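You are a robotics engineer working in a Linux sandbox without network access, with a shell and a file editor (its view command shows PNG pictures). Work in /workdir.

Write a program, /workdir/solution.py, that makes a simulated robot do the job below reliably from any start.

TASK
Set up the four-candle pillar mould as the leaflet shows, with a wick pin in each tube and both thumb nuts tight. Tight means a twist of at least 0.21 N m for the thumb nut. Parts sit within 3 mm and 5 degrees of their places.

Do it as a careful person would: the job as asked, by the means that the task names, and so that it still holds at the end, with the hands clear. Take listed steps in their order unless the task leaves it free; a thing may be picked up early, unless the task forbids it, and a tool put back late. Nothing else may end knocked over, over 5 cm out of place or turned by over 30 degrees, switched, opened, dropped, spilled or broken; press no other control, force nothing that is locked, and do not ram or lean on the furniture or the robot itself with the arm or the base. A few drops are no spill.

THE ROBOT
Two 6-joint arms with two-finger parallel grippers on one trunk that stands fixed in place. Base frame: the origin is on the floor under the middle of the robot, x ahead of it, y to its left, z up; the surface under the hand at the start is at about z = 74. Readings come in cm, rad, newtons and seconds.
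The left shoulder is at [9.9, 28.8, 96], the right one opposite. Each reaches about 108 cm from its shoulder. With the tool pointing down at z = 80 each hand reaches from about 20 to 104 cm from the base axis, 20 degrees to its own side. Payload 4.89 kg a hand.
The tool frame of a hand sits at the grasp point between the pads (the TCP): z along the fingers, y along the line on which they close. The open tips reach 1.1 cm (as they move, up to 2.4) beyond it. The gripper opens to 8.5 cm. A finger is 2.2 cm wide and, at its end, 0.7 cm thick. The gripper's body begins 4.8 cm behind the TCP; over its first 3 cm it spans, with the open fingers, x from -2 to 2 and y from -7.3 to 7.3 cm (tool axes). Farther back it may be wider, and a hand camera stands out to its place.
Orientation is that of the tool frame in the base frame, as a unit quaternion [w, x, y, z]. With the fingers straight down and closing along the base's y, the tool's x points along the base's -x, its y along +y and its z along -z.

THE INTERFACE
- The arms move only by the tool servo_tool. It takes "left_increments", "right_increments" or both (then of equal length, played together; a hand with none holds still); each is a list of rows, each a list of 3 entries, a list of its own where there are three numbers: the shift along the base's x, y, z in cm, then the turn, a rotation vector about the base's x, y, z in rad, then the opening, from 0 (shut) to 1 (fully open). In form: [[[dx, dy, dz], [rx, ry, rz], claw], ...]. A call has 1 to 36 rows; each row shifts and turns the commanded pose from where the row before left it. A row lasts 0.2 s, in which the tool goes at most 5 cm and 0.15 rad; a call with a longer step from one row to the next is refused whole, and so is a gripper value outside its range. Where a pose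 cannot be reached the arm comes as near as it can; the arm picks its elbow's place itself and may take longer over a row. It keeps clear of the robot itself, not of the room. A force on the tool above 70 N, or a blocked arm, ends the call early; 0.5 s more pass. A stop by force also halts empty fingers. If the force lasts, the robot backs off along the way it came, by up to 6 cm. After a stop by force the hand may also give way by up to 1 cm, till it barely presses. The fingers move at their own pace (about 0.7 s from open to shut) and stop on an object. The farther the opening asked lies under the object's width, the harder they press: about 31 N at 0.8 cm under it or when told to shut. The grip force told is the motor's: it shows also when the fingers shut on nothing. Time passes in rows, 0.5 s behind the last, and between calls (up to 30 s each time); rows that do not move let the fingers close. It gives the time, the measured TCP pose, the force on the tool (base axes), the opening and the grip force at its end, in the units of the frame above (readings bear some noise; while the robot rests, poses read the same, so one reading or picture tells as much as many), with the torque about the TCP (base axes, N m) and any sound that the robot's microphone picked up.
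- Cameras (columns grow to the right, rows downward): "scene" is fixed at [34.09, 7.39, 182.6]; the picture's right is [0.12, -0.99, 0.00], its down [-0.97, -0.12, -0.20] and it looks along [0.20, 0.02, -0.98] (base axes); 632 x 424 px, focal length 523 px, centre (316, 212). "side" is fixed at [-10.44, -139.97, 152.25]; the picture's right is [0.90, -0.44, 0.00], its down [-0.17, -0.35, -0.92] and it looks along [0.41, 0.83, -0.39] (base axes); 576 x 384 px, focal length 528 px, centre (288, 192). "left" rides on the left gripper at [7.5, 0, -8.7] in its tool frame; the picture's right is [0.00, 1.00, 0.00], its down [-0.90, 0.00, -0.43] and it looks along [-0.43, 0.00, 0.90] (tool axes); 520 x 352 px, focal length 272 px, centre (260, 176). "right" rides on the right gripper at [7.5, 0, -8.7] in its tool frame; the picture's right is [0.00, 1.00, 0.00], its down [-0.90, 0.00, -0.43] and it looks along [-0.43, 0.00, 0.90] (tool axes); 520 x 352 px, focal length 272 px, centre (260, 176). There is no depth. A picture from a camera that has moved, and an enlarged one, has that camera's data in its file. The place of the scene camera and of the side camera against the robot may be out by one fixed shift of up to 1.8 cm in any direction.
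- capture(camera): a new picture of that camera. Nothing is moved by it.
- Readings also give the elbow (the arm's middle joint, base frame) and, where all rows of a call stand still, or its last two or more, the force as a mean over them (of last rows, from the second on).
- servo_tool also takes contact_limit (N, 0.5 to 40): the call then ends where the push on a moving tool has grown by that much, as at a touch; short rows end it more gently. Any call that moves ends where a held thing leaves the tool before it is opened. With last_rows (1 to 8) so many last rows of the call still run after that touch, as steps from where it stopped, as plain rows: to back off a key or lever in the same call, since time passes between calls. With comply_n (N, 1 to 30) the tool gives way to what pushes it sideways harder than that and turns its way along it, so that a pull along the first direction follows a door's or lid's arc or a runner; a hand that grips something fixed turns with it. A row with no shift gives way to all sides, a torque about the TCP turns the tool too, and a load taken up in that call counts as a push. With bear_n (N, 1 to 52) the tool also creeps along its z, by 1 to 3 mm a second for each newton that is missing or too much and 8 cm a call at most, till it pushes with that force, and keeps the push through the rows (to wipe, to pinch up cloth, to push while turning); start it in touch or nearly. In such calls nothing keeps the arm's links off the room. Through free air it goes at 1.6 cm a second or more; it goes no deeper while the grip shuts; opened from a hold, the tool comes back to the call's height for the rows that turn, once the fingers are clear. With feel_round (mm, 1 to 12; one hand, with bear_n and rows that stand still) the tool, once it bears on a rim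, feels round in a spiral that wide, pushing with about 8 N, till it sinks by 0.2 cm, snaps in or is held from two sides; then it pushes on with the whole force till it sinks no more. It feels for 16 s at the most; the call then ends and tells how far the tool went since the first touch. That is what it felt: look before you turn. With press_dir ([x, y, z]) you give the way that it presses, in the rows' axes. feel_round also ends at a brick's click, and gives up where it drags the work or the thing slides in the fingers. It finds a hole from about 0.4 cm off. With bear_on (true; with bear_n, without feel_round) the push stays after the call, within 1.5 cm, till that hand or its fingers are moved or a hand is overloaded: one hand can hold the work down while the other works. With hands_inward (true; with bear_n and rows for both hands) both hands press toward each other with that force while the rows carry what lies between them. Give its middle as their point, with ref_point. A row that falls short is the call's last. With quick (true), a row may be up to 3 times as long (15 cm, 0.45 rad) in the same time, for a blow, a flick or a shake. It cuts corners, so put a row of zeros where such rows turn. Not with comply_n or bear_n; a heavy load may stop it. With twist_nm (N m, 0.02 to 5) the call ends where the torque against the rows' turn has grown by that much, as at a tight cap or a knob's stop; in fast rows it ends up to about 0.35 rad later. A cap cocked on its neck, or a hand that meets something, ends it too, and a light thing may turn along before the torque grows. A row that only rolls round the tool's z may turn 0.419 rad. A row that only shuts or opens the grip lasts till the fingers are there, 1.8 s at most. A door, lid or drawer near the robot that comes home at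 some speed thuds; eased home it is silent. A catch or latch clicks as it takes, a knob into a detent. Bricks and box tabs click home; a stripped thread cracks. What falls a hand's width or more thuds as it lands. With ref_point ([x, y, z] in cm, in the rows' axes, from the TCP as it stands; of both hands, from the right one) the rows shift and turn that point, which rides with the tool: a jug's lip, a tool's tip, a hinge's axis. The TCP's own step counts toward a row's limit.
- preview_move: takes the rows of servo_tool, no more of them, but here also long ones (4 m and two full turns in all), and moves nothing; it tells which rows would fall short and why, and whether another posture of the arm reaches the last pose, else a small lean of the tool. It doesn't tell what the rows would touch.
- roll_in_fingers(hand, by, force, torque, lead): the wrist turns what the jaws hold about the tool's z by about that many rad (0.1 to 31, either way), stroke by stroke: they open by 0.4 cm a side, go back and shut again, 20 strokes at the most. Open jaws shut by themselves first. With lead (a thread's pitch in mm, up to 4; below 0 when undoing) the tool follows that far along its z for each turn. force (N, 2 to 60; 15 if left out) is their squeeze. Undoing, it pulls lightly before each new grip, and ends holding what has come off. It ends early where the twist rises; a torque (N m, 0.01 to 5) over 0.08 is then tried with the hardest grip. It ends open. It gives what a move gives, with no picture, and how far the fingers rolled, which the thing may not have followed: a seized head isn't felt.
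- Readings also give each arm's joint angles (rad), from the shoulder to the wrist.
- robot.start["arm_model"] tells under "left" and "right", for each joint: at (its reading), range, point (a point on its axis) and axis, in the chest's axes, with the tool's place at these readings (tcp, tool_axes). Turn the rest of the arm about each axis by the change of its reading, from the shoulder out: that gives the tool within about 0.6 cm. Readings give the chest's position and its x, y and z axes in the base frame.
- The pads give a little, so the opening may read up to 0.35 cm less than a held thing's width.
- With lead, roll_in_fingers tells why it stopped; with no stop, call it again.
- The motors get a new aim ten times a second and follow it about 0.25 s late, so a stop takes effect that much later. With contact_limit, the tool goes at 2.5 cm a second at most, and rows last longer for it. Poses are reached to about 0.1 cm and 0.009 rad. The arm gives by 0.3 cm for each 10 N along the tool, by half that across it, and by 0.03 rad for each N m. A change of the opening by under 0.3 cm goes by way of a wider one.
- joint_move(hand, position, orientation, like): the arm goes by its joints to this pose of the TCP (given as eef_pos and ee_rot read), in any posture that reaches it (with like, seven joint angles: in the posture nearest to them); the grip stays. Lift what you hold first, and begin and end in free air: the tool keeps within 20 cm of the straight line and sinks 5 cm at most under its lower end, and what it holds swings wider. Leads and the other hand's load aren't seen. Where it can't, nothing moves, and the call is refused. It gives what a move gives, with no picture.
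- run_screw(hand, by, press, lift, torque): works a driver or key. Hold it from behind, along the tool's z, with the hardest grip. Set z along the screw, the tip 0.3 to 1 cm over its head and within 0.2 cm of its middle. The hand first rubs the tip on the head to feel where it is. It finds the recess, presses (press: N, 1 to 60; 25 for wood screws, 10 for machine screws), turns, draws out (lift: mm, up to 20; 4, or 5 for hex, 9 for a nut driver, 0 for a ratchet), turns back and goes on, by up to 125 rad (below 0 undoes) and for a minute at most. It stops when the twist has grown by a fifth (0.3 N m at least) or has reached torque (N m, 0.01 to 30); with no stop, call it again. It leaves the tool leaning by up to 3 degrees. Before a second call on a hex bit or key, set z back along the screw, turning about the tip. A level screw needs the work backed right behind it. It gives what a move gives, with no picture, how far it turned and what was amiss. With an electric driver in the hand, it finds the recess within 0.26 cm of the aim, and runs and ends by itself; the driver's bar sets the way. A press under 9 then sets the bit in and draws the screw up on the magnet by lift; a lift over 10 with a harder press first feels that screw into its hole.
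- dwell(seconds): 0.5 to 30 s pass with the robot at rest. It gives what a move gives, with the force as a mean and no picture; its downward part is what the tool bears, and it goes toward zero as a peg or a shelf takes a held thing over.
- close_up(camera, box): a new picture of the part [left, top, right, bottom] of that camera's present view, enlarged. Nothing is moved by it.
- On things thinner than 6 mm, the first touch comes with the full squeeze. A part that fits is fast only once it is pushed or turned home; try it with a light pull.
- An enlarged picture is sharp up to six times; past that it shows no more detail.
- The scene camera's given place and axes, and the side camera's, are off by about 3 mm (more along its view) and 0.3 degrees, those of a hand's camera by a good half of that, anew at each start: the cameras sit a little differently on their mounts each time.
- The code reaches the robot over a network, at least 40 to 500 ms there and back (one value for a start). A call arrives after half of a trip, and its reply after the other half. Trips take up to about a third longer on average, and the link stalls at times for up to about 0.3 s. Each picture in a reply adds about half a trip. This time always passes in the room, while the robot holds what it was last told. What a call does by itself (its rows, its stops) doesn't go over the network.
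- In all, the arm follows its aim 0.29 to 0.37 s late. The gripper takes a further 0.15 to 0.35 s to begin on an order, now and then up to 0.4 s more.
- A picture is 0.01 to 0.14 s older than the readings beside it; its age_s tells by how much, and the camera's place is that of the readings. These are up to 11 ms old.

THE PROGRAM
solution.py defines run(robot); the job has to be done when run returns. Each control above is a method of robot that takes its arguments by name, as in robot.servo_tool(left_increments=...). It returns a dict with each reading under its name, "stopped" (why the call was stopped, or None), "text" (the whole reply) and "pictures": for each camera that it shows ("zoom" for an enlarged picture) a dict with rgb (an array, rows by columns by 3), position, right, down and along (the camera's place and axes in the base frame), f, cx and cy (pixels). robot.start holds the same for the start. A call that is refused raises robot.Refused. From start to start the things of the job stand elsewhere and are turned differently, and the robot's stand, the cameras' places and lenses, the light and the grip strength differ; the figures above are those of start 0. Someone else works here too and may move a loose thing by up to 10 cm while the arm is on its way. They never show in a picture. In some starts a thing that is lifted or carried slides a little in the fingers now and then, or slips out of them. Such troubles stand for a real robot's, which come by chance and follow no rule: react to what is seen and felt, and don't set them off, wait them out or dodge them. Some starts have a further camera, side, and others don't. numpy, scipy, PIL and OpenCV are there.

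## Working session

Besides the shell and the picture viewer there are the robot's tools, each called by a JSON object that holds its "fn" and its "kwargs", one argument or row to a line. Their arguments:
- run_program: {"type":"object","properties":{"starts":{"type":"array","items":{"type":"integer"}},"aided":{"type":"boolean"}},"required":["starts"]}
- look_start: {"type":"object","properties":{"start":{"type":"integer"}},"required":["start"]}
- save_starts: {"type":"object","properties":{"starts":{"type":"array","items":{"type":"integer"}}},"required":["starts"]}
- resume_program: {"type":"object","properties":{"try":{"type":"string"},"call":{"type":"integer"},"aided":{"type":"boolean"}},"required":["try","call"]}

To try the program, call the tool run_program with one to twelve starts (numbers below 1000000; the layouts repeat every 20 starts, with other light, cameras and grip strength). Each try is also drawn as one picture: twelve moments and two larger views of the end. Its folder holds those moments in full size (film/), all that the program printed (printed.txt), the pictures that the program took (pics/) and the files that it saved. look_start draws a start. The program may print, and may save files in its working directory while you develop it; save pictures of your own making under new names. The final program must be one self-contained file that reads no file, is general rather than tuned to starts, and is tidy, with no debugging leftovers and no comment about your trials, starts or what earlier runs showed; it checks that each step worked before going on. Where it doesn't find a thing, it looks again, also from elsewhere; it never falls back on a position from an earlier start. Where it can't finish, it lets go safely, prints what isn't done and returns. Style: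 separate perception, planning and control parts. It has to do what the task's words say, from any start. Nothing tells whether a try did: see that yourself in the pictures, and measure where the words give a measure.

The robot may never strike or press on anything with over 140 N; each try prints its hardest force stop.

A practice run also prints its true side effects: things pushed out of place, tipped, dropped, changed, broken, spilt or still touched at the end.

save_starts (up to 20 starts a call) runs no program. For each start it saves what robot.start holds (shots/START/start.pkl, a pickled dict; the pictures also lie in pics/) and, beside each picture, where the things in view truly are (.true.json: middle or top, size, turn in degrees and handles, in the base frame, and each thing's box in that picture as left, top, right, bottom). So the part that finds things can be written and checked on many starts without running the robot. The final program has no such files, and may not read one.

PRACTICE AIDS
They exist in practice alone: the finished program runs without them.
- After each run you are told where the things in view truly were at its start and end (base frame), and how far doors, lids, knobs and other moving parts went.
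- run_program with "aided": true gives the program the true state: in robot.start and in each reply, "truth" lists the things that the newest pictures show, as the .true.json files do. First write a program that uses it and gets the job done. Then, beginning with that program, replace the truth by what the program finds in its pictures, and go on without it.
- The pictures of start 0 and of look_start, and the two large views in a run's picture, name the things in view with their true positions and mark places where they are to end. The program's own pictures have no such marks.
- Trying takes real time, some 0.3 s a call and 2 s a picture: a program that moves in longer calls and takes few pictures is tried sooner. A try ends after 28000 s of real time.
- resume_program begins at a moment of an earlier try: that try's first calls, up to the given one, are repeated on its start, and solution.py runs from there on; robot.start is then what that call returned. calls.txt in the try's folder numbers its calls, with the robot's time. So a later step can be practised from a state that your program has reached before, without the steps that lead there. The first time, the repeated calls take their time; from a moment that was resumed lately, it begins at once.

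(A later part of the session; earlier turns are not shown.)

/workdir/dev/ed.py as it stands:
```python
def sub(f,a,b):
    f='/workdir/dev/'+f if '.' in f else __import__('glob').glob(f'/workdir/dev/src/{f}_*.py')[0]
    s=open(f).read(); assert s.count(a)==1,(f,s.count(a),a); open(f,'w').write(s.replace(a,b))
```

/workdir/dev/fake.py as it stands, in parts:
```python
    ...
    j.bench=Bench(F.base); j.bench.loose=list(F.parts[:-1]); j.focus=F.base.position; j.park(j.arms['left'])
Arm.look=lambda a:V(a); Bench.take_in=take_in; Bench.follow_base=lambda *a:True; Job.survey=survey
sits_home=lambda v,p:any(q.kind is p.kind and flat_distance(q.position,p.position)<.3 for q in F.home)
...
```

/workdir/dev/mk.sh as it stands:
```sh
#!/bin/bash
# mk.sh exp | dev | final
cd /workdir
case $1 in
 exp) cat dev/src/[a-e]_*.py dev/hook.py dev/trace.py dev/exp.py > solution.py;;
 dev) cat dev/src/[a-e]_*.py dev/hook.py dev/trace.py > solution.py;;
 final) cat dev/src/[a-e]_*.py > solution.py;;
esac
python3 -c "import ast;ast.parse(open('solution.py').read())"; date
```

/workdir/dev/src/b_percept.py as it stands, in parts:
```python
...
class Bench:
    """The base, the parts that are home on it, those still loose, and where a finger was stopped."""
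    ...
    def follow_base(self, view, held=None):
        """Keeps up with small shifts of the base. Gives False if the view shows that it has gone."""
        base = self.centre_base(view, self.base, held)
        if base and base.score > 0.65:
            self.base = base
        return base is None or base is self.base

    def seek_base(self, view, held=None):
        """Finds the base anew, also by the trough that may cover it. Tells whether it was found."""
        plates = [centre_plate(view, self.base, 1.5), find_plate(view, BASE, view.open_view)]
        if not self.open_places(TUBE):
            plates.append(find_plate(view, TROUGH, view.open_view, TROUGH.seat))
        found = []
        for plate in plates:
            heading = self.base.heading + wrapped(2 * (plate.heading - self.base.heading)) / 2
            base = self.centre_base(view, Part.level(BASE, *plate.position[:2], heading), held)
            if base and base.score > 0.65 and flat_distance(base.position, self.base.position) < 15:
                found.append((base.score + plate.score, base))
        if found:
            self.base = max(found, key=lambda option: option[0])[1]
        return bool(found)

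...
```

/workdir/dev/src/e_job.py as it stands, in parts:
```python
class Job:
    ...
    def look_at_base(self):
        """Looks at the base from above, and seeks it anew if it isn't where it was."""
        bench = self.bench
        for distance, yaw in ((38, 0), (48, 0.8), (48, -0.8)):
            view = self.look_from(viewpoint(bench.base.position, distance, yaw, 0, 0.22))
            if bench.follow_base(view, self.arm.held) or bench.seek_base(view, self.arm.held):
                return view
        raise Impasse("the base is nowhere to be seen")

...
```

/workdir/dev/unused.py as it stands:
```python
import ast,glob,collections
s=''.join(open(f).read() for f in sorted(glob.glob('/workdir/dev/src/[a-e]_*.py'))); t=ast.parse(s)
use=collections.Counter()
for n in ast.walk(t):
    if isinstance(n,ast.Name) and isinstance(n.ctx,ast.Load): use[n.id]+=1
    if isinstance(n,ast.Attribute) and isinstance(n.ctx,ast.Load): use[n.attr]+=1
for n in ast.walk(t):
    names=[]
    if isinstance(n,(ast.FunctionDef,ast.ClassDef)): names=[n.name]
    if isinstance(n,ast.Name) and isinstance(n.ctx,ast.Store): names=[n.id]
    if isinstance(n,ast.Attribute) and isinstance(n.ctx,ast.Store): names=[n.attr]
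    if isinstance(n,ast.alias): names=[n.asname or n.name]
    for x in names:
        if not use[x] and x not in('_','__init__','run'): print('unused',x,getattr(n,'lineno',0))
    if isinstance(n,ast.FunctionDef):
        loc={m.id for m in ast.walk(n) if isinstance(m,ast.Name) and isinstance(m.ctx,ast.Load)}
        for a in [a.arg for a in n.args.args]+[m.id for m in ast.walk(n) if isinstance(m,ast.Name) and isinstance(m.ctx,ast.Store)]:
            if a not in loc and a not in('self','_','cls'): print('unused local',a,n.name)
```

```bash
cd /workdir/dev; python3 - <<'E'
from ed import sub
sub('b','''        """Finds the base anew, also by the trough that may cover it. Tells whether it was found."""
        plates =''','''        """Finds the base where it was, else anew, also by the trough on it. Tells whether it did."""
        known = self.base
        if self.follow_base(view, held) and self.base is not known:
            return True
        plates =''')
sub('e','''if bench.follow_base(view, self.arm.held) or bench.seek_base(view, self.arm.held):''','''if bench.seek_base(view, self.arm.held):''')
sub('fake.py','Bench.follow_base=lambda *a:True;','Bench.follow_base=Bench.seek_base=lambda *a:True;')
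E
python3 unused.py; awk 'length>105' src/*.py; cat src/c_*.py
```

```text
# =============================================================================================
# Planning
# =============================================================================================

SAFE_LEVEL = STUD_TOP + 1.9
ARM_LENGTH, ARM_OFFSET, WRIST_LENGTH, TOOL_LENGTH, HOUSING = 81.6, 13.4, 10.0, 24.2, 6.5
WALL, LEAFLET = 72.0, 18.0    # how far left of the base's middle, and how far behind it, they may begin
YAWS = np.radians(np.arange(-120, 121, 15))
TILTS = np.radians(np.arange(-60, 61, 7.5))
SEARCH_GRIDS = (((-12, 8), (-45, -15, 15, 45)), ((-16, 2, 16), (-55, -28, 0, 28, 55)))


# ---- reach and paths ------------------------------------------------------------------------

def spare_reach(shoulder, pose):
    """How far a pose is from where the arm is stretched out, or nears the other, parked hand."""
    x, y, _ = pose.position
    wrist = pose.position - TOOL_LENGTH * pose.axis - shoulder
    out = np.sqrt(max(wrist[:2] @ wrist[:2] - ARM_OFFSET ** 2, 0))
    lean = np.arctan2(pose.axis[:2] @ unit(wrist[:2]), -pose.axis[2])
    stretch = np.hypot(out - WRIST_LENGTH * np.cos(lean), wrist[2] - WRIST_LENGTH * np.sin(lean))
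    return min(ARM_LENGTH - stretch, np.sign(shoulder[1]) * y + 0.6 * x - 8)


def within_reach(shoulder, pose, spare):
    """The pose, drawn toward the shoulder as far as the arm needs."""
    for _ in range(3):
        lack = max(spare - spare_reach(shoulder, pose), 0)
        pose = pose.shifted(lack * unit((shoulder - pose.position) * [1, 1, 0]))
    return pose


def parking_pose(shoulder, base):
    return Pose.of_tool([40, np.clip(base.position[1] + 44 * np.sign(shoulder[1]), -50, 45), 112])


def viewpoint(target, distance, yaw=0.0, tilt=0.0, off_axis=0.15):
    """The pose from which the camera has the target in the part of its view above the fingers."""
    pose = Pose.of_tool(np.zeros(3), yaw, tilt)
    sight = CAMERA_AXES @ [0, -np.sin(off_axis), np.cos(off_axis)]
    return pose.shifted(target - pose.world(CAMERA_AT + distance * sight))


def aloft(pose, held=None, level=SAFE_LEVEL):
    """The pose straight above or below, at which the hand and its load just clear this level."""
    lowest = tip_height(pose, 0) - 0.3
    if held:
        lowest = min(lowest, held.carried_by(pose).lowest)
    return pose.shifted((level - lowest) * UP)


def beside(pose, base, coming_from):
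    """A stop next to the base, so that a part passes over no more of the mould than it has to."""
    back = unit(np.cross(base.axes[:, 0], UP) * np.sign(base.axes[1, 0]))
    return pose.shifted((9 if (coming_from - base.position) @ back > 5 else -11.5) * back)


def poses_between(start, goal, shares, winding):
    """Poses on the straight way; winding is the whole turns in the start's yaw."""
    angles = start.tool_angles + [winding, 0, 0]
    return [Pose.of_tool(start.position + s * (goal.position - start.position),
                         *(angles + s * (goal.tool_angles - angles))) for s in shares]


def rows_through(poses, opening):
    return [[(b.position - a.position).tolist(),
             Rotation.from_matrix(b.axes @ a.axes.T).as_rotvec().tolist(), opening]
            for a, b in zip(poses, poses[1:])]


def straight_path(start, goal, stride, winding):
    """Poses along a straight line, one for each row, starting and ending gently."""
    turn = np.abs(goal.tool_angles - start.tool_angles - [winding, 0, 0]).sum()
    steps = max(np.linalg.norm(goal.position - start.position) / stride, turn / 0.14)
    ease = [0.3, 0.7] if steps > 1.5 else [0.5] if steps > 0.4 else []
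    weights = ease + [1.0] * int(np.ceil(max(steps - 2 * sum(ease), 0 if ease else 1))) + ease[::-1]
    return poses_between(start, goal, np.cumsum(weights) / sum(weights), winding)


# ---- room round the hand --------------------------------------------------------------------

def clearance(pose, boxes, obstacles):
    """The least distance, up to 2 cm, from the obstacles to these boxes of the gripper."""
    points = pose.local(obstacles)
    near = points[((points > boxes[:, 0].min(0) - 2) & (points < boxes[:, 1].max(0) + 2)).all(axis=1)]
    outside = np.maximum(boxes[:, None, 0] - near, near - boxes[:, None, 1])
    distance = np.linalg.norm(np.maximum(outside, 0), axis=2) + np.minimum(outside.max(axis=2), 0)
    return float(distance.min(initial=2))


def clears_table(pose):
    return pose.world(BODY_CORNERS)[:, 2].min() > TABLE + 2.2


def wrist_housings(shoulder, pose):
    """The middles of the three housings between the gripper and the forearm."""
    first = pose.position - TOOL_LENGTH * pose.axis
    outward, radial = np.sign(shoulder[1]), (first - shoulder) * [1, 1, 0]
    swing = np.arcsin(min(ARM_OFFSET / np.linalg.norm(radial), 1))
    ahead = Rotation.from_rotvec(outward * swing * UP).apply(unit(radial))
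    lean = np.arctan2(pose.axis @ ahead, -pose.axis[2])
    second = first - WRIST_LENGTH * (np.cos(lean) * ahead + np.sin(lean) * UP)
    return np.array([first, second, second + 12.7 * outward * np.cross(UP, ahead)])


def surrounding_room(points, base):
    """How far points keep from the table, the leaflet that leans back behind the parts, and the wall."""
    x, y, z = (points - base.position).T
    return float(np.min([z, (z - x + LEAFLET) / np.sqrt(2), WALL - y]))


def off_the_wall(pose, base):
    """The pose, moved to the right as far as the forearm needs to keep off the wall at any yaw."""
    excess = pose.position[1] + ARM_OFFSET + HOUSING + 7 - base.position[1] - WALL
    return pose.shifted([0, -max(excess, 0), 0])


def arm_room(shoulder, pose, base, obstacles):
    """How much room a pose leaves: in the arm's reach, and round its wrist."""
    housings = wrist_housings(shoulder, pose)
    apart = np.linalg.norm(housings[:, None] - obstacles, axis=2).min()
    free = min(apart, surrounding_room(housings, base)) - HOUSING - 1
    return min(free, spare_reach(shoulder, pose) - 0.3, spare_reach(shoulder, aloft(pose)) + 1)


def carrying_level(way, held, gap, bench):
    """The lowest level at which the hand and its load keep clear of everything along this way."""
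    obstacles, boxes = bench.obstacles(), gripper_boxes(gap)
    nearest = cKDTree(obstacles)

    def is_free(pose):
        load = held.carried_by(pose).surface()
        return min(clearance(pose, boxes, obstacles), nearest.query(load)[0].min(),
                   surrounding_room(np.vstack([load, pose.world(BODY_CORNERS)]), bench.base)) > 1.9

    return next((level for level in np.arange(TABLE + 3, SAFE_LEVEL - 1, 2)
                 if level > held.carried_by(way[0]).lowest
                 and all(is_free(aloft(pose, held, level)) for pose in way)), SAFE_LEVEL)


# ---- taking a part --------------------------------------------------------------------------

@dataclass
class Grasp:
    part: Part
    pose: Pose
    width: float
    gap: float
    room: float
    merit: float = 0.0

    @property
    def cramped(self):
        """Whether the hand had better lean to get at this part."""
        return self.room < 0.35 and self.part.kind in ROUND_KINDS


def yaws_along(heading):
    """The yaws within the wrist's range at which the jaws close across this direction."""
    return [yaw for yaw in (wrapped(heading), wrapped(heading + np.pi)) if abs(yaw) < 2.1]


def plan_grasp(part, obstacles):
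    """The way to take a standing part from above that leaves the most room round the gripper."""
    kind = part.kind
    centre = part.at(kind.tips + tip_reach(kind.width))
    grasps = []
    for yaw, margin in product(yaws_along(part.heading) if kind is TROUGH else YAWS[1:-1], (1.8, 0.9)):
        pose, gap = Pose.of_tool(centre, yaw), kind.width + margin
        room = clearance(pose, gripper_boxes(gap), obstacles)
        grasps.append(Grasp(part, pose, kind.width, gap, room,
                            min(room, 1.2) + 0.4 * margin - 0.1 * abs(yaw)))
    return max(grasps, key=lambda grasp: grasp.merit)


def room_to_take(shoulder, grasp, base):
    """What an arm has to spare at a grasp from above: of its reach, and toward the wall."""
    return min(spare_reach(shoulder, grasp.pose) - 0.3,
               surrounding_room(wrist_housings(shoulder, grasp.pose), base) - HOUSING)


def stray_poses(part):
    """Poses at which the pads have a fair bite of a part as it lies, each with its width and bite."""
    floor = part.lowest + 0.2
    yaws = YAWS if abs(part.axis[2]) > 0.96 else yaws_along(np.arctan2(part.axis[1], part.axis[0]))
    for (low, high, width), yaw, tilt, depth in product(part.kind.stretches, yaws, TILTS, (0.85, 0.35)):
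        pose = Pose.of_tool(np.zeros(3), yaw, tilt)
        pose = pose.shifted(part.at((low + high) / 2) - pose.world((tip_reach(width) - depth) * UP))
        pose = pose.shifted(max(floor - tip_height(pose, width), 0) * UP)
        x, _, z = pose.local([part.at(height) for height in np.linspace(low, high, 11)]).T
        bite = np.mean((np.abs(x) < 1.0) & (z < tip_reach(width) - 0.15)) * max((high - low) / 1.2, 1)
        if bite > 0.5 and clears_table(pose) and clearance(pose, BODY_BOXES, part.surface()) > 0.5:
            yield pose, width, 2 * min(bite, 1) + 0.8 * min(tip_reach(width) - z.mean(), 1)


def plan_rescues(part, bench, shoulders):
    """Ways to take a fallen or hemmed-in part, each with a hand; first those that stand it up best."""
    obstacles = bench.obstacles(part)
    obstacles = obstacles[obstacles[:, 2] > part.lowest + 0.25]
    ways = [part, part.flipped()] if part.kind.reversible else [part]
    options, slants = [], {}
    for way in (way for way in ways if len(ways) == 1 or way.axis[2] > -0.5):
        for pose, width, hold in stray_poses(way):
            held, tilt = in_fingers(way, pose), pose.tool_angles[1]
            key = (round(held.slant, 2), *np.round(held.position, 1), np.sign(held.axis[0]))
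            if key not in slants:
                slants[key] = min([slant for slant, _ in resting_tilts(held, width)]
                                  + [0.5 if upside_down(held) else np.pi])
            arm_rooms = {side: arm_room(shoulder, pose, bench.base, obstacles)
                         for side, shoulder in shoulders.items()}
            for margin in (2.4, 1.0):
                room = clearance(pose, gripper_boxes(width + margin), obstacles)
                for side, other in arm_rooms.items():
                    least = min(room, other)
                    merit = (2 * min(least, 0.8) - 20 * (least < 0.1) - 2 * max(slants[key], 0.1) + hold
                             + 0.3 * margin - 0.5 * tilt ** 2 - 0.1 * abs(pose.tool_angles[0])
                             + 0.02 * min(other, 10))
                    options.append((side, Grasp(way, pose, width, width + margin, least, merit)))
    return sorted(options, key=lambda option: -option[1].merit)


def in_fingers(part, pose):
    """A part in the tool frame once the jaws have shut: they centre it and turn it along the pads."""
    held = part.relative_to(pose)
    if part.kind is TROUGH:
        held = held.turned(-wrapped(2 * held.heading) / 2 * UP, held.position)
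    gripped = held.at((1.5 * UP - held.position) @ held.axis)
    return held.aimed(unit(held.axis * [1, 0, 1]), gripped).shifted([0, -gripped[1], 0])


def in_the_way(grasp, bench):
    """The loose part that leaves this grasp no room, if there is one."""
    others = [part for part in bench.loose if flat_distance(part.middle, grasp.part.middle) > 0.1]
    rooms = [clearance(grasp.pose, gripper_boxes(grasp.gap), part.surface()) for part in others]
    return others[int(np.argmin(rooms))] if min(rooms, default=1) < 0.1 else None


# ---- passing a part from hand to hand -------------------------------------------------------

def upside_down(held):
    """Whether a part is held by its underside, so that one hand alone can't stand it up."""
    return held.kind in (SEAL, NUT) and held.axis[2] > 0.87


def plan_handover(held, shoulder, base):
    """The poses of the giving and the taking hand: they lean together, with their jaws crosswise."""
    inward, lean = -np.sign(shoulder[1]), 3 * np.pi / 8
    giving = Pose.of_tool([base.position[0] - 12, 0, SAFE_LEVEL + 7], roll=inward * lean)
    part = held.carried_by(giving)
    giving = giving.turned(rotation_between(part.axis, giving.axis), part.waist)
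    taking = Pose.of_tool(part.waist, inward * np.pi / 2, lean)
    return giving, taking.drawn_back(tip_reach(2 * held.kind.radius) - 0.9)


# ---- setting a part down on the table -------------------------------------------------------

def touching_table(held, gap, spot, yaw, tilt):
    """The pose at which the held part, or else a finger tip, meets the table at this spot."""
    pose = Pose.of_tool(np.zeros(3), yaw, tilt)
    part = held.carried_by(pose)
    lowest = min(part.lowest, tip_height(pose, gap))
    return pose.shifted(np.r_[spot[:2] - part.middle[:2], TABLE - lowest])


def resting_tilts(held, gap):
    """The tilts at which a held part can be let go on its end or its side; the most upright first.

    Each comes with how far the part is then from standing.
    """
    options = []
    for tilt in TILTS:
        pose = touching_table(held, gap, np.zeros(3), 0, tilt)
        slant = held.carried_by(pose).slant
        askew = wrapped(4 * slant) / 4
        if clears_table(pose) and abs(askew) <= held.kind.lean:
            options.append((slant if held.kind in (SEAL, NUT) else slant - askew + abs(askew), tilt))
    return sorted(options)


def plan_set_down(held, gap, bench, shoulders, side, here):
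    """Poses at which to leave the held part in the open; best first.

    Spots near here are liked, and those from which either hand can take the part.
    """
    obstacles, shoulder = bench.obstacles(), shoulders[side]
    footprints = cKDTree(obstacles[:, :2])

    def liking(spot):
        above = Pose.of_tool(spot + 12 * UP)
        shared = all(spare_reach(each, above) > 1.5 for each in shoulders.values())
        return 3 * shared - 0.04 * flat_distance(spot, here)

    spots = bench.base.position + [[x, y, 0] for x in range(-17, 15, 2) for y in range(-34, 35, 2)]
    spots = sorted(spots, key=lambda spot: -liking(spot) - min(footprints.query(spot[:2])[0], 9))[:90:3]
    options = []
    for (slant, tilt), spot, yaw in product(resting_tilts(held, gap)[:2], spots, YAWS[::2]):
        pose = touching_table(held, gap, spot, yaw, tilt)
        part = held.carried_by(pose)
        space = footprints.query(part.surface()[:, :2])[0].min()
        room = min(arm_room(shoulder, pose, bench.base, obstacles), space - 1)
        if slant > held.kind.lean:
            toward_top = np.sign(part.axis @ [np.cos(yaw), np.sin(yaw), 0])
            next_grasp = Pose.of_tool(part.middle + UP, yaw, 0.8 * toward_top)
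            room = min(room, max(arm_room(shoulder, next_grasp, bench.base, obstacles), 0.4))
        if room > 0:
            room = min(room, clearance(pose, gripper_boxes(gap + 1.3), obstacles))
            merit = 2 * min(room, 2) + 0.5 * min(space, 7) - 6 * slant - 0.1 * abs(yaw) + liking(spot)
            options.append((merit, room, pose))
    return [pose for _, room, pose in sorted(options, key=lambda option: -option[0]) if room > 0.3]


# ---- putting a part home --------------------------------------------------------------------

def plan_setting(held, target, yaw):
    """The pose of the TCP, near this yaw, that brings a held part onto its target."""
    pose = Pose.of_tool(np.zeros(3), yaw)
    pose = pose.turned(rotation_between(held.carried_by(pose).axis, UP), pose.position)
    if held.kind is TROUGH:
        error = wrapped(2 * (target.heading - held.carried_by(pose).heading)) / 2
        pose = pose.turned(error * UP, pose.position)
    return pose.shifted(target.position - held.carried_by(pose).position)


def setting_yaw(kind, target, base, present_yaw):
    """The jaws close across the base, clear of the studs, with the camera toward the nearer end.

    A pin is so thin that the camera can stay toward the robot, where it sees the whole base.
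    A nut is set on with the wrist wound back, ready to turn it.
    """
    if kind is PIN:
        across = min(yaws_along(base.heading + np.pi / 2), key=abs)
        return across + 0.08 * (target.position - base.position)[1]
    if kind is NUT:
        return 1.3
    if kind is TROUGH:
        return min(yaws_along(base.heading), key=lambda yaw: abs(yaw - present_yaw))
    outward = target.position - base.position
    return max(yaws_along(base.heading), key=lambda yaw: Pose.of_tool(UP, yaw).axes[:, 0] @ outward)


@dataclass
class Move:
    side: str
    grasp: Grasp
    place: float
    spare: float
    merit: float


def choose_move(bench, parts, shoulders, active):
    """Which hand takes which of these parts where: the place that is hardest to serve comes first.

    If the move's spare reach is below zero, no hand reaches both the part and the place.
    """
    kind = parts[0].kind
    grasps = [plan_grasp(part, bench.obstacles(part)) for part in parts]

    def best_for(place):
        target = seated(kind, place, bench.base)
        moves = []
        for grasp, (side, shoulder) in product(grasps, shoulders.items()):
            held = in_fingers(grasp.part, grasp.pose)
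            above = aloft(plan_setting(held, target, grasp.pose.tool_angles[0]), held)
            to_part = room_to_take(shoulder, grasp, bench.base)
            spare = min(to_part, spare_reach(shoulder, above) - 0.7, 5)
            merit = (spare + 3 * min(grasp.room, 1) + grasp.part.score + (side == active)
                     - 0.05 * flat_distance(grasp.part.position, target.position)
                     - 20 * (spare < 0) - 40 * (to_part < 0) - 10 * grasp.cramped)
            moves.append(Move(side, grasp, place, spare, merit))
        return max(moves, key=lambda move: move.merit)

    return min(map(best_for, bench.open_places(kind)), key=lambda move: move.spare)
```

```bash
cd /workdir/dev; (for l in "9 13" "15 17" "18 19" "0 3"; do python3 fake.py 0.01 $l > /tmp/f_${l// /_}.txt 2>&1 & done; wait); cat /tmp/f_9_13.txt /tmp/f_15_17.txt /tmp/f_18_19.txt /tmp/f_0_3.txt | grep -v "set down\|Trying again: the .* slipped" | head -50
```

```text
== layout 9 home 17 calls 354 t 933 real 117
== layout 13 home 17 calls 368 t 941 real 83
== layout 15 home 17 calls 314 t 844 real 90
== layout 17 home 17 calls 360 t 929 real 102
== layout 18 home 17 calls 351 t 917 real 111
== layout 19 home 17 calls 311 t 826 real 78
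== layout 0 home 17 calls 426 t 1137 real 178
== layout 3 home 17 calls 454 t 1199 real 47
```

```bash
cd /workdir/dev; cp -r src src_024; ./mk.sh dev
```

```text
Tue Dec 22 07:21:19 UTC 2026
```

{"fn": "run_program", "kwargs": {
  "starts": [49,33,35,37]
}}

```text
start 49: the program ran to its end; ended at 1333 s after 457 calls; force stops 0; side effects: none; picture: runs/024_start49/film.png
truly, at the start (base frame, cm): wick pin middle [61.5, 26.0, 80.6], turned -117.0 degrees; mould seal middle [52.1, 35.4, 75.0], turned -75.0 degrees; mould tube middle [52.3, -12.4, 78.5], turned -102.0 degrees; wick pin middle [58.8, 35.9, 80.6], turned -97.0 degrees; mould seal middle [52.1, -0.9, 75.0], turned -35.0 degrees; mould tube middle [77.4, -22.4, 78.5], turned 165.0 degrees; wick pin middle [56.5, 26.9, 80.6], turned -56.0 degrees; mould seal middle [53.8, 19.7, 75.0], turned -22.0 degrees; mould tube middle [53.7, -20.1, 78.5], turned 129.0 degrees; wick pin middle [60.2, 9.3, 80.6], turned -80.0 degrees; mould seal middle [58.8, 43.2, 75.0], turned -104.0 degrees; mould tube middle [74.4, -35.0, 78.5], turned -29.0 degrees; pouring trough middle [83.6, 4.6, 75.1], turned -78.0 degrees; spacer sleeve middle [70.5, -21.5, 75.0], turned -33.0 degrees; spacer sleeve middle [59.7, -14.1, 75.0], turned -144.0 degrees; thumb nut middle [80.7, -15.7, 74.8], turned 73.0 degrees
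truly, at the end (base frame, cm): wick pin middle [67.9, 1.3, 81.3], turned -128.0 degrees; mould seal middle [67.9, 6.7, 76.6], turned -165.0 degrees; mould tube middle [67.9, -4.1, 81.0], turned -11.0 degrees; wick pin middle [67.9, 12.1, 81.3], turned -62.0 degrees; mould seal middle [68.0, -4.1, 76.6], turned 58.0 degrees; mould tube middle [67.9, 1.3, 81.0], turned -105.0 degrees; wick pin middle [67.9, 6.7, 81.3], turned -51.0 degrees; mould seal middle [67.9, 1.3, 76.6], turned 68.0 degrees; mould tube middle [67.9, 12.0, 81.0], turned 39.0 degrees; wick pin middle [67.9, -4.1, 81.3], turned -113.0 degrees; mould seal middle [67.9, 12.1, 76.6], turned 165.0 degrees; mould tube middle [67.9, 6.7, 81.0], turned -120.0 degrees; pouring trough middle [67.9, 4.0, 86.1], turned -90.0 degrees; spacer sleeve middle [67.9, 16.8, 86.9], turned -123.0 degrees; spacer sleeve middle [67.9, -8.7, 86.9], turned -53.0 degrees; thumb nut middle [67.9, 16.8, 88.7], turned 97.0 degrees
Trying again: the fingers met something on their way to the pouring trough.

start 33: the program ran to its end; ended at 1372 s after 444 calls; force stops 0; side effects: none; picture: runs/024_start33/film.png
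truly, at the start (base frame, cm): wick pin middle [56.6, 25.8, 80.6], turned -72.0 degrees; mould seal middle [52.9, -13.5, 75.0], turned 139.0 degrees; mould tube middle [65.8, -31.7, 78.5], turned 98.0 degrees; wick pin middle [63.1, 10.3, 80.6], turned -77.0 degrees; mould seal middle [73.8, 13.8, 75.0], turned -168.0 degrees; mould tube middle [52.7, -31.0, 78.5], turned -95.0 degrees; wick pin middle [63.0, 18.2, 80.6], turned -54.0 degrees; mould seal middle [54.0, 32.8, 75.0], turned 69.0 degrees; mould tube middle [84.4, -34.5, 78.5], turned 22.0 degrees; wick pin middle [52.9, 5.7, 80.6], turned -64.0 degrees; mould seal middle [54.1, 12.1, 75.0], turned -171.0 degrees; mould tube middle [87.7, -8.3, 78.5], turned 94.0 degrees; pouring trough middle [79.4, -10.0, 75.1], turned -94.0 degrees; spacer sleeve middle [63.6, -37.9, 75.0], turned -46.0 degrees; spacer sleeve middle [76.2, -32.6, 75.0], turned -115.0 degrees; thumb nut middle [56.1, -21.4, 74.8], turned 147.0 degrees
truly, at the end (base frame, cm): wick pin middle [68.0, -3.0, 81.3], turned -34.0 degrees; mould seal middle [68.0, -19.2, 76.6], turned -128.0 degrees; mould tube middle [68.1, -19.2, 81.0], turned 173.0 degrees; wick pin middle [68.0, -13.8, 81.3], turned -82.0 degrees; mould seal middle [68.1, -8.3, 76.6], turned 100.0 degrees; mould tube middle [68.1, -13.8, 81.0], turned -6.0 degrees; wick pin middle [68.0, -8.3, 81.3], turned -51.0 degrees; mould seal middle [68.0, -2.9, 76.6], turned -20.0 degrees; mould tube middle [68.1, -8.3, 81.0], turned -68.0 degrees; wick pin middle [68.0, -19.2, 81.3], turned -100.0 degrees; mould seal middle [68.0, -13.8, 76.6], turned -77.0 degrees; mould tube middle [68.1, -2.9, 81.0], turned 4.0 degrees; pouring trough middle [68.0, -11.0, 86.1], turned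 -90.0 degrees; spacer sleeve middle [68.0, 1.7, 86.9], turned -136.0 degrees; spacer sleeve middle [68.0, -23.8, 86.9], turned -25.0 degrees; thumb nut middle [68.0, -23.8, 88.7], turned 179.0 degrees

start 35: the program ran to its end; ended at 1573 s after 444 calls; force stops 0; side effects: none; picture: runs/024_start35/film.png
truly, at the start (base frame, cm): wick pin middle [65.0, 31.8, 80.6], turned -100.0 degrees; mould seal middle [61.7, 7.0, 75.0], turned 79.0 degrees; mould tube middle [56.5, -19.2, 78.5], turned -99.0 degrees; wick pin middle [54.2, 14.4, 80.6], turned -91.0 degrees; mould seal middle [73.5, 14.0, 75.0], turned 100.0 degrees; mould tube middle [64.1, -37.2, 78.5], turned -156.0 degrees; wick pin middle [70.9, 20.1, 80.6], turned -81.0 degrees; mould seal middle [84.6, 39.4, 75.0], turned -160.0 degrees; mould tube middle [69.9, -27.7, 78.5], turned 153.0 degrees; wick pin middle [55.7, 5.4, 80.6], turned -64.0 degrees; mould seal middle [57.7, -0.4, 75.0], turned 3.0 degrees; mould tube middle [82.9, -37.3, 78.5], turned 52.0 degrees; pouring trough middle [84.4, 1.9, 75.1], turned -87.0 degrees; spacer sleeve middle [80.5, -29.3, 75.0], turned 94.0 degrees; spacer sleeve middle [56.4, -33.3, 75.0], turned -73.0 degrees; thumb nut middle [63.9, -7.8, 74.8], turned 81.0 degrees
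truly, at the end (base frame, cm): wick pin middle [72.9, 2.1, 81.3], turned -72.0 degrees; mould seal middle [72.9, -14.1, 76.6], turned 164.0 degrees; mould tube middle [72.9, -8.6, 81.0], turned -10.0 degrees; wick pin middle [73.0, -14.1, 81.3], turned -131.0 degrees; mould seal middle [72.9, -3.3, 76.6], turned -43.0 degrees; mould tube middle [72.9, -3.3, 81.0], turned 116.0 degrees; wick pin middle [72.9, -8.7, 81.3], turned -86.0 degrees; mould seal middle [72.9, 2.1, 76.6], turned 108.0 degrees; mould tube middle [72.9, -14.1, 81.0], turned -117.0 degrees; wick pin middle [73.0, -3.3, 81.3], turned -50.0 degrees; mould seal middle [72.9, -8.6, 76.6], turned 98.0 degrees; mould tube middle [72.9, 2.1, 81.0], turned -38.0 degrees; pouring trough middle [72.9, -6.0, 86.1], turned -90.0 degrees; spacer sleeve middle [72.9, -18.8, 86.9], turned -175.0 degrees; spacer sleeve middle [73.0, 6.8, 86.9], turned -165.0 degrees; thumb nut middle [72.9, -18.8, 88.7], turned 106.0 degrees

start 37: the program ran to its end; ended at 1382 s after 446 calls; force stops 0; side effects: none; picture: runs/024_start37/film.png
truly, at the start (base frame, cm): wick pin middle [51.4, 34.2, 80.6], turned -92.0 degrees; mould seal middle [78.5, 40.0, 75.0], turned -40.0 degrees; mould tube middle [60.2, -24.3, 78.5], turned -36.0 degrees; wick pin middle [60.8, 21.2, 80.6], turned -53.0 degrees; mould seal middle [52.7, 3.2, 75.0], turned 68.0 degrees; mould tube middle [62.3, -32.9, 78.5], turned -56.0 degrees; wick pin middle [56.9, 10.3, 80.6], turned -102.0 degrees; mould seal middle [58.2, 35.3, 75.0], turned -20.0 degrees; mould tube middle [88.5, -15.7, 78.5], turned -16.0 degrees; wick pin middle [60.7, 4.3, 80.6], turned -92.0 degrees; mould seal middle [86.3, 3.4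, 75.0], turned 82.0 degrees; mould tube middle [49.3, -18.7, 78.5], turned 133.0 degrees; pouring trough middle [77.8, 1.6, 75.1], turned -94.0 degrees; spacer sleeve middle [54.2, -5.1, 75.0], turned 74.0 degrees; spacer sleeve middle [80.1, -20.0, 75.0], turned -130.0 degrees; thumb nut middle [76.0, -41.1, 74.8], turned -137.0 degrees
truly, at the end (base frame, cm): wick pin middle [68.0, 7.0, 81.3], turned -56.0 degrees; mould seal middle [68.0, 1.6, 76.6], turned -125.0 degrees; mould tube middle [68.0, -9.2, 81.0], turned 55.0 degrees; wick pin middle [68.0, 1.6, 81.3], turned -52.0 degrees; mould seal middle [68.0, -9.2, 76.6], turned 159.0 degrees; mould tube middle [68.0, 7.0, 81.0], turned -147.0 degrees; wick pin middle [68.0, -3.8, 81.3], turned -123.0 degrees; mould seal middle [68.0, -3.8, 76.6], turned 71.0 degrees; mould tube middle [68.0, 1.6, 81.0], turned -106.0 degrees; wick pin middle [68.0, -9.2, 81.3], turned -128.0 degrees; mould seal middle [68.0, 7.0, 76.6], turned -11.0 degrees; mould tube middle [68.0, -3.8, 81.0], turned -137.0 degrees; pouring trough middle [68.0, -1.1, 86.1], turned -90.0 degrees; spacer sleeve middle [68.0, 11.7, 86.9], turned -15.0 degrees; spacer sleeve middle [68.0, -13.8, 86.9], turned -40.0 degrees; thumb nut middle [68.0, 11.8, 88.7], turned -101.0 degrees
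```

```bash
cd /workdir/runs; for s in 49 33 35 37; do echo "=== $s"; cat 024_start$s/printed.txt; grep -E "##|TWIST|ROLL|END|base |feel_round|SLID|Traceback" 024_start$s/log.txt | cut -c1-220; done
```

```text
=== 49
Trying again: the fingers met something on their way to the pouring trough.
     base [36 None] True [0.04 0.06] -0.0003 0.99
     base [43 82.0] True [-0.00 -0.05] -0.0003 0.99
     base [54 82.0] True [-0.10 -0.02] -0.0006 1.00
     base [58 82.0] True [0.06 0.04] 0.0007 0.97
     base [98 170.0] True [-0.06 -0.02] -0.0016 1.00
     base [109 212.0] True [0.05 0.01] -0.0011 0.99
     base [120 212.0] True [-0.05 -0.05] -0.0009 1.00
     base [153 310.7] True [0.04 0.06] 0.0015 1.00
     base [207 412.4] True [-0.01 -0.07] -0.0003 1.00
     base [263 560.2] True [-0.00 -0.05] 0.0003 0.89
     base [276 560.2] True [-0.08 0.00] -0.0020 1.00
     base [282 605.0] True [0.06 0.02] 0.0005 0.89
## [288 632.6] Trying again: the fingers met something on their way to the pouring trough.
     base [326 685.0] True [-0.07 -0.06] 0.0012 1.00
     base [336 732.9] True [0.04 0.05] -0.0035 1.00
     base [356 784.5] True [0.06 0.03] 0.0017 1.00
     base [366 784.5] True [0.07 0.01] 0.0001 0.89
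     ROLL [374 938.0] (25, 0.1) 24.993 [67.93 16.85 90.85]
     base [386 938.0] True [-0.15 -0.04] 0.0051 1.00
     ROLL [395 1085.3] (25, 0.1) 24.993 [67.98 -8.82 90.81]
     base [398 1085.3] True [0.04 -0.04] -0.0027 1.00
     ROLL [401 1147.0] (16, 0.1) 10.612 [67.95 -8.79 90.65]
     ROLL [402 1159.2] (-2.5, 0.32) 2.496 [67.97 -8.81 90.70]
     base [405 1159.2] True [-0.02 0.05] 0.0002 1.00
     TWIST [411 1182.7] False [(None, -0.01, 23.0, 2.89), (None, 0.05, 22.9, 2.89), (None, 0.04, 0.0, 4.64)] turned 0.612
     ROLL [412 1232.6] (16, 0.32) 9.826 [67.98 16.78 90.58]
     TWIST [421 1255.3] False [(None, 0.01, 22.3, 2.95), (None, 0.08, 22.8, 2.89), (None, -0.03, 0.1, 4.59)] turned 0.610
     ROLL [422 1271.9] (16, 0.32) 0.803 [67.98 -8.81 90.93]
     base [425 1271.9] True [-0.01 0.05] 0.0008 1.00
     TWIST [433 1291.2] True [(None, -0.05, 23.4, 2.96), ('stopped in row 11 (right hand)', -0.05, 22.9, 2.92), (None, 0.0, 0.0, 4.65)] turned 0.170
     base [436 1291.2] True [-0.01 -0.05] -0.0007 1.00
     TWIST [441 1304.6] True [(None, 0.06, 23.0, 2.86), ('stopped in row 3 (right hand):', -0.14, 22.6, 2.93), (None, -0.01, 0.1, 4.64)] turned 0.020
     base [444 1304.6] True [0.03 0.05] -0.0010 1.00
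     TWIST [449 1319.9] True [(None, 0.01, 23.1, 2.94), ('stopped in row 10 (right hand)', -0.06, 22.4, 2.89), (None, -0.02, 0.0, 4.65)] turned 0.164
     base [454 1319.9] True [-0.01 -0.08] -0.0001 1.00
END [457 1333.2] real 2784
=== 33
     base [54 92.9] True [0.00 -0.06] -0.0008 1.00
     base [58 92.9] True [0.02 0.07] 0.0013 1.00
     base [100 187.6] True [0.02 -0.08] -0.0016 1.00
     base [104 187.6] True [-0.02 0.10] 0.0022 0.98
     base [124 238.7] True [0.00 -0.06] 0.0002 1.00
     base [189 399.4] True [0.02 -0.06] 0.0005 1.00
     base [210 455.0] True [0.04 -0.09] -0.0003 1.00
     base [213 455.0] True [-0.02 0.11] 0.0001 1.00
     base [233 507.1] True [-0.03 -0.05] 0.0001 1.00
     base [240 554.7] True [0.00 0.06] -0.0011 0.91
     base [250 554.7] True [0.09 -0.00] 0.0018 0.96
     base [253 554.7] True [-0.07 0.00] -0.0008 1.00
     base [270 603.5] True [0.03 0.05] 0.0011 1.00
     feel_round [340 802.8] foot [12.63 0.12 85.91] F [0.1, 0.1, 0.6]
     base [355 802.8] True [0.02 -0.07] 0.0016 1.00
     feel_round [362 865.1] foot [-12.68 0.05 88.61] F [1.3, -0.7, 6.6]
     ROLL [366 978.5] (25, 0.1) 24.993000000000002 [68.01 -23.77 91.01]
     feel_round [382 1019.5] foot [12.94 0.01 88.64] F [-1.1, -0.7, 0.0]
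     ROLL [386 1129.9] (25, 0.1) 24.994 [68.04 1.80 91.05]
     base [389 1129.9] True [0.01 0.05] -0.0011 1.00
     ROLL [392 1191.7] (16, 0.1) 10.716 [67.96 1.75 90.68]
     ROLL [393 1203.5] (-2.5, 0.32) 2.496 [67.95 1.76 90.71]
     base [396 1203.5] True [0.04 -0.04] 0.0010 1.00
     TWIST [402 1226.9] False [(None, 0.01, 38.3, 3.02), (None, 0.01, 39.1, 3.02), (None, 0.0, 0.0, 4.62)] turned 0.611
     ROLL [403 1278.9] (16, 0.32) 10.001 [67.98 -23.82 90.65]
     base [406 1278.9] True [-0.04 0.04] -0.0004 1.00
     TWIST [411 1300.0] False [(None, -0.03, 38.6, 2.99), (None, 0.06, 38.1, 2.99), (None, 0.0, 0.1, 4.6)] turned 0.607
     ROLL [412 1316.9] (16, 0.32) 0.628 [68.02 1.78 90.82]
     base [415 1316.9] True [0.03 -0.05] -0.0003 1.00
     TWIST [420 1330.6] True [(None, -0.12, 39.0, 2.97), ('stopped in row 3 (right hand):', -0.08, 38.2, 2.97), (None, 0.05, 0.1, 4.58)] turned 0.006
     base [423 1330.6] True [-0.04 0.05] -0.0005 1.00
     TWIST [428 1345.0] True [(None, -0.06, 38.8, 3.02), ('stopped in row 3 (right hand):', -0.32, 39.3, 3.02), (None, 0.02, 0.1, 4.6)] turned 0.008
     base [431 1345.0] True [0.04 -0.05] -0.0001 1.00
     TWIST [436 1358.5] True [(None, 0.02, 39.0, 2.98), ('stopped in row 3 (right hand):', -0.28, 39.0, 2.98), (None, -0.01, 0.0, 4.58)] turned 0.004
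     base [441 1358.5] True [-0.06 0.04] -0.0037 1.00
     base [443 1358.5] True [0.04 -0.04] 0.0028 1.00
END [444 1372.1] real 2809
=== 35
     base [126 250.9] True [-0.01 0.05] 0.0008 1.00
     base [133 303.2] True [-0.04 -0.04] 0.0009 1.00
     base [208 478.2] True [0.04 -0.04] -0.0011 1.00
     base [211 478.2] True [-0.05 0.05] 0.0001 1.00
     base [218 532.1] True [0.06 0.00] 0.0009 0.92
     base [231 532.1] True [-0.04 0.06] -0.0000 1.00
     base [238 582.0] True [0.04 -0.06] -0.0001 0.92
     base [248 582.0] True [-0.00 -0.13] -0.0003 1.00
     base [258 633.9] True [0.02 0.09] -0.0003 0.91
     base [311 739.5] True [0.02 0.06] -0.0006 1.00
     base [320 797.3] True [0.03 -0.05] 0.0017 1.00
     ROLL [359 1003.0] (25, 0.1) 24.993000000000002 [72.98 -18.82 90.95]
     feel_round [378 1050.3] foot [12.76 -0.03 88.51] F [0.1, -0.8, 1.3]
     ROLL [382 1162.3] (25, 0.1) 24.994 [73.02 6.79 90.78]
     ROLL [388 1225.8] (16, 0.1) 10.891 [72.98 6.80 90.58]
     ROLL [389 1237.4] (-2.5, 0.32) 2.496 [73.01 6.75 90.63]
     TWIST [397 1259.7] False [(None, 0.0, 21.7, 2.91), (None, 0.01, 21.7, 2.91), (None, 0.0, 0.0, 4.65)] turned 0.612
     ROLL [399 1361.6] (16, 0.32) 14.539 [72.93 -18.81 90.41]
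     base [402 1361.6] True [-0.06 0.03] 0.0018 1.00
     TWIST [407 1383.5] False [(None, 0.06, 21.8, 3.01), (None, 0.11, 21.8, 3.01), (None, 0.02, 0.1, 4.59)] turned 0.604
     ROLL [409 1503.8] (16, 0.32) 16.003999999999998 [72.94 6.79 90.87]
     TWIST [419 1522.3] True [(None, -0.01, 22.4, 2.88), ('stopped in row 3 (right hand):', -0.05, 21.6, 2.93), (None, -0.01, 0.0, 4.65)] turned 0.018
     TWIST [427 1541.3] True [(None, -0.02, 22.1, 3.01), ('stopped in row 19 (right hand)', -0.07, 22.0, 2.9), (None, 0.0, 0.1, 4.65)] turned 0.315
     TWIST [436 1557.2] True [(None, -0.04, 21.9, 2.92), ('stopped in row 4 (right hand):', -0.01, 22.1, 2.92), (None, 0.04, 0.1, 4.63)] turned 0.032
END [444 1572.5] real 3276
=== 37
     base [79 134.7] True [-0.04 0.02] -0.0006 1.00
     base [85 178.3] True [0.06 -0.01] -0.0004 0.99
     base [95 178.3] True [-0.03 -0.05] 0.0005 1.00
     base [99 178.3] True [-0.02 0.06] 0.0006 0.97
     base [174 388.8] True [0.00 0.05] 0.0004 1.00
     base [207 443.0] True [0.03 -0.06] -0.0003 1.00
     base [217 496.0] True [-0.07 -0.02] -0.0012 0.79
     base [228 496.0] True [0.06 0.00] 0.0009 0.91
     base [257 592.5] True [-0.05 0.01] -0.0007 0.87
     feel_round [358 847.1] foot [-12.66 0.06 88.63] F [0.6, 0.8, 0.6]
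     ROLL [362 959.9] (25, 0.1) 24.993 [68.01 -13.86 90.97]
     feel_round [379 1004.9] foot [12.96 0.09 88.64] F [0.6, -0.8, 0.9]
     ROLL [383 1114.0] (25, 0.1) 24.993 [68.06 11.79 90.80]
     base [386 1114.0] True [-0.06 0.00] 0.0032 1.00
     ROLL [391 1178.4] (16, 0.1) 10.926 [67.96 11.80 90.76]
     ROLL [392 1190.0] (-2.5, 0.32) 2.496 [67.98 11.74 90.82]
     TWIST [401 1213.3] False [(None, 0.0, 35.9, 2.95), (None, 0.03, 35.9, 2.95), (None, 0.03, 0.1, 4.6)] turned 0.611
     ROLL [402 1273.6] (16, 0.32) 9.791 [67.96 -13.88 90.60]
     TWIST [412 1297.1] False [(None, -0.01, 36.4, 2.94), (None, 0.06, 35.8, 2.94), (None, 0.01, 0.0, 4.55)] turned 0.614
     ROLL [413 1313.3] (16, 0.32) 0.803 [68.02 11.73 90.86]
     TWIST [421 1332.3] True [(None, -0.05, 35.7, 3.0), ('stopped in row 19 (right hand)', -0.08, 36.1, 2.95), (None, 0.0, 0.0, 4.66)] turned 0.313
     TWIST [430 1347.6] True [(None, 0.07, 35.7, 2.94), ('stopped in row 3 (right hand):', -0.08, 35.5, 2.92), (None, -0.01, 0.0, 4.63)] turned -0.002
     TWIST [438 1366.3] True [(None, -0.06, 36.0, 2.98), ('stopped in row 20 (right hand)', -0.23, 36.0, 2.91), (None, -0.02, 0.1, 4.64)] turned 0.321
END [446 1381.4] real 2827
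```

View /workdir/runs/024_start49/film.png

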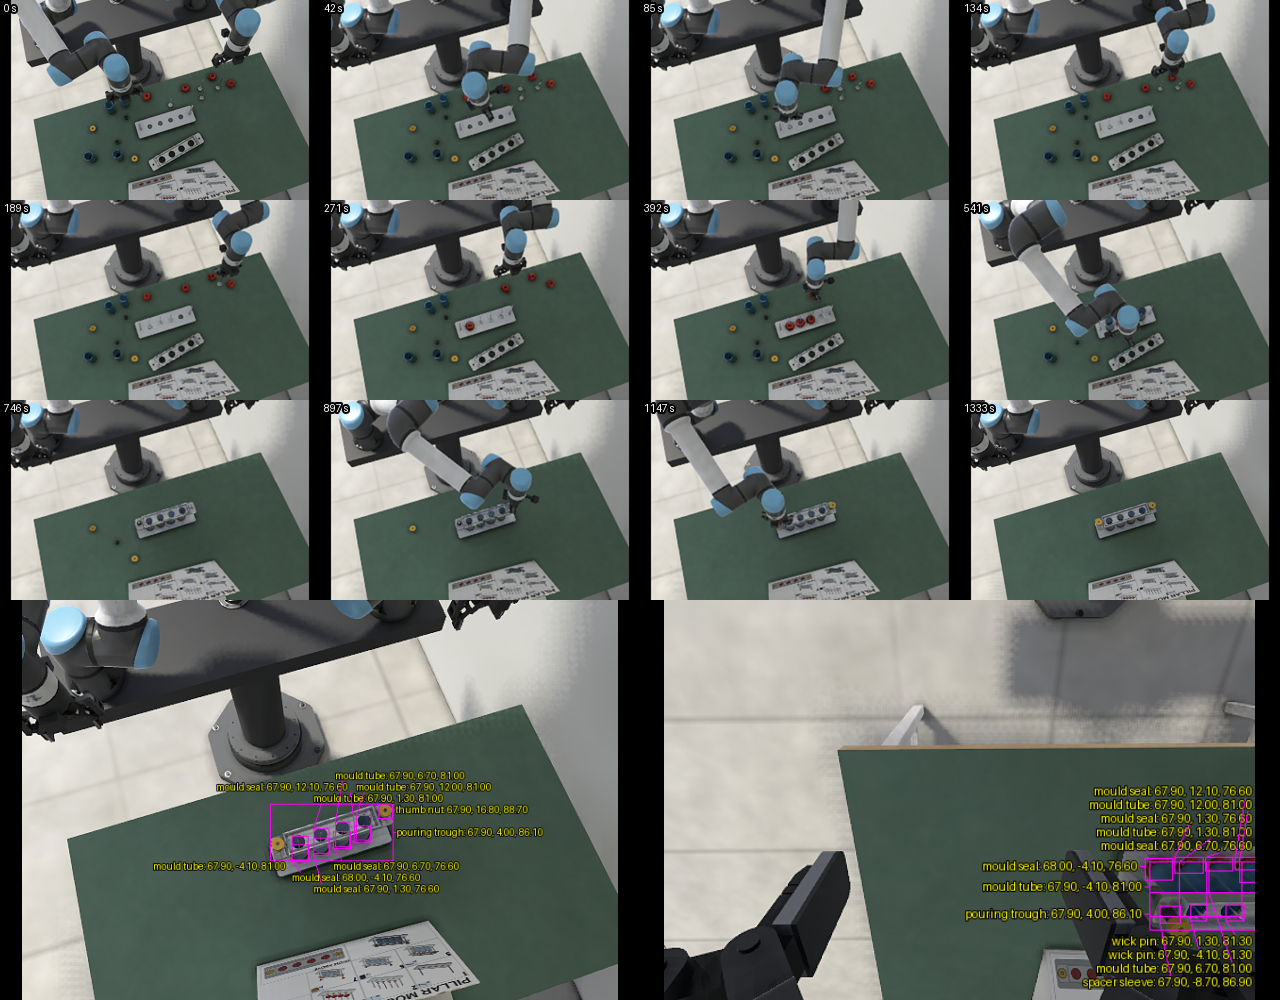

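```bash
cd /workdir/runs; tail -32 024_start35/log.txt | cut -c1-420; echo; grep -n -B6 -A12 "Trying again" 024_start49/log.txt | cut -c1-260
```

```text
     touch [377 1044.6] tcp [73.00 6.91 91.73] goal z 91.19 foot [12.80 -0.03 88.89] F [0.7, -2.0, -1.0] (0.15, 3)
   [378 t=1050.3] servo_tool stopped in row 2 (right hand): it sank and bears again, or is held fro ['the right tool went since the first touch: [0.02, 0.0, -0.34]']
     feel_round [378 1050.3] foot [12.76 -0.03 88.51] F [0.1, -0.8, 1.3]
     spin [379 1056.0] foot [12.61 -0.00 88.43] F [-3.8, -5.3, 3.8]
     touch [380 1057.4] tcp [72.99 6.70 91.27] goal z 91.77 foot [12.60 -0.01 88.43] F [0.0, -2.9, 1.1] (0.1, 3)
     IN [380 1057.4] 12.8 foot [12.60 -0.01 88.43]
   [381 t=1121.2] roll_in_fingers None ['fingers rolled: 16.232', 'strokes: 6']
   [382 t=1162.3] roll_in_fingers None ['fingers rolled: 8.762', 'strokes: 4']
     ROLL [382 1162.3] (25, 0.1) 24.994 [73.02 6.79 90.78]
   [388 t=1225.8] roll_in_fingers the twist at the wrist rose to the torque asked for ['fingers rolled: 10.891', 'strokes: 6', 'stopped: the twist at the wrist rose to the torque asked for']
     ROLL [388 1225.8] (16, 0.1) 10.891 [72.98 6.80 90.58]
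   [389 t=1237.4] roll_in_fingers None ['fingers rolled: -2.496', 'strokes: 2']
     ROLL [389 1237.4] (-2.5, 0.32) 2.496 [73.01 6.75 90.63]
     TWIST [397 1259.7] False [(None, 0.0, 21.7, 2.91), (None, 0.01, 21.7, 2.91), (None, 0.0, 0.0, 4.65)] turned 0.612
   [398 t=1349.0] roll_in_fingers None ['fingers rolled: 14.539', 'strokes: 10']
   [399 t=1361.6] roll_in_fingers the twist at the wrist rose to the torque asked for ['fingers rolled: 0.0', 'strokes: 2', 'stopped: the twist at the wrist rose to the torque asked for']
     ROLL [399 1361.6] (16, 0.32) 14.539 [72.93 -18.81 90.41]
     base [402 1361.6] True [-0.06 0.03] 0.0018 1.00
     TWIST [407 1383.5] False [(None, 0.06, 21.8, 3.01), (None, 0.11, 21.8, 3.01), (None, 0.02, 0.1, 4.59)] turned 0.604
   [408 t=1463.5] roll_in_fingers None ['fingers rolled: 11.449', 'strokes: 8']
   [409 t=1503.8] roll_in_fingers None ['fingers rolled: 4.555', 'strokes: 6']
     ROLL [409 1503.8] (16, 0.32) 16.003999999999998 [72.94 6.79 90.87]
   [418 t=1520.8] servo_tool stopped in row 3 (right hand): the torque grew by the amount asked; th []
     TWIST [419 1522.3] True [(None, -0.01, 22.4, 2.88), ('stopped in row 3 (right hand):', -0.05, 21.6, 2.93), (None, -0.01, 0.0, 4.65)] turned 0.018
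   [426 t=1539.8] servo_tool stopped in row 19 (right hand): the torque grew by the amount asked; t []
     TWIST [427 1541.3] True [(None, -0.02, 22.1, 3.01), ('stopped in row 19 (right hand)', -0.07, 22.0, 2.9), (None, 0.0, 0.1, 4.65)] turned 0.315
   [435 t=1555.7] servo_tool stopped in row 4 (right hand): the torque grew by the amount asked; th []
     TWIST [436 1557.2] True [(None, -0.04, 21.9, 2.92), ('stopped in row 4 (right hand):', -0.01, 22.1, 2.92), (None, 0.04, 0.1, 4.63)] turned 0.032
     inspect True [72.9 -18.7 88.7] 
     inspect True [72.9 6.9 88.7] 
     inspect True [72.9 -5.9 86.1] 
END [444 1572.5] real 3276

78-     touch [278 605.0] tcp [67.97 6.76 85.32] goal z 84.91 foot [2.72 -0.11 76.51] F [0.2, 0.9, -0.3] (0.15, 3)
79-     IN [278 605.0] 2.7 foot [2.72 -0.11 76.51]
80-     base [282 605.0] True [0.06 0.02] 0.0005 0.89
81-     inspect True [68.0 6.7 80.9] 
82-[285 605.0] TAKE pouring trough left [83.6 4.6 75.1] 0.78  ang [-79 0] room 2.00 gap 7.2 
83-     touch [288 632.6] tcp [83.44 4.66 77.17] goal z 76.70 foot None F [-1.5, -0.3, 2.3] ()
84:## [288 632.6] Trying again: the fingers met something on their way to the pouring trough.
85-[293 632.6] TAKE pouring trough left [84.2 11.3 75.1] 0.83  ang [-77 0] room 2.00 gap 7.2 
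86-     got gap 5.41 N 22.5 held [-0.05 0.00 2.63] [0.00 -0.00 -1.00]
87-     level 9
88-     touch [311 677.3] tcp [67.96 4.00 91.04] goal z 90.98 foot [-0.04 -0.03 88.41] F [0.5, -0.6, -4.3] (0.15, 3)
89-     IN [312 685.0] 0.0 foot [0.01 -0.06 84.98]
90-     inspect True [68.0 4.0 86.1] 
91-[318 685.0] TAKE spacer sleeve left [59.7 -14.1 75.0] 0.59  ang [0 0] room 1.74 gap 3.7 
92-     got gap 1.87 N 23.2 held [-0.00 -0.00 2.96] [0.00 0.00 -1.00]
93-     level 7
94-     base [326 685.0] True [-0.07 -0.06] 0.0012 1.00
95-     touch [331 726.8] tcp [67.93 -8.82 91.34] goal z 91.31 foot [-12.76 -0.03 88.38] F [1.7, -0.9, 0.0] (0.15, 3)
96-     IN [332 732.9] -12.8 foot [-12.74 -0.06 85.90]
```

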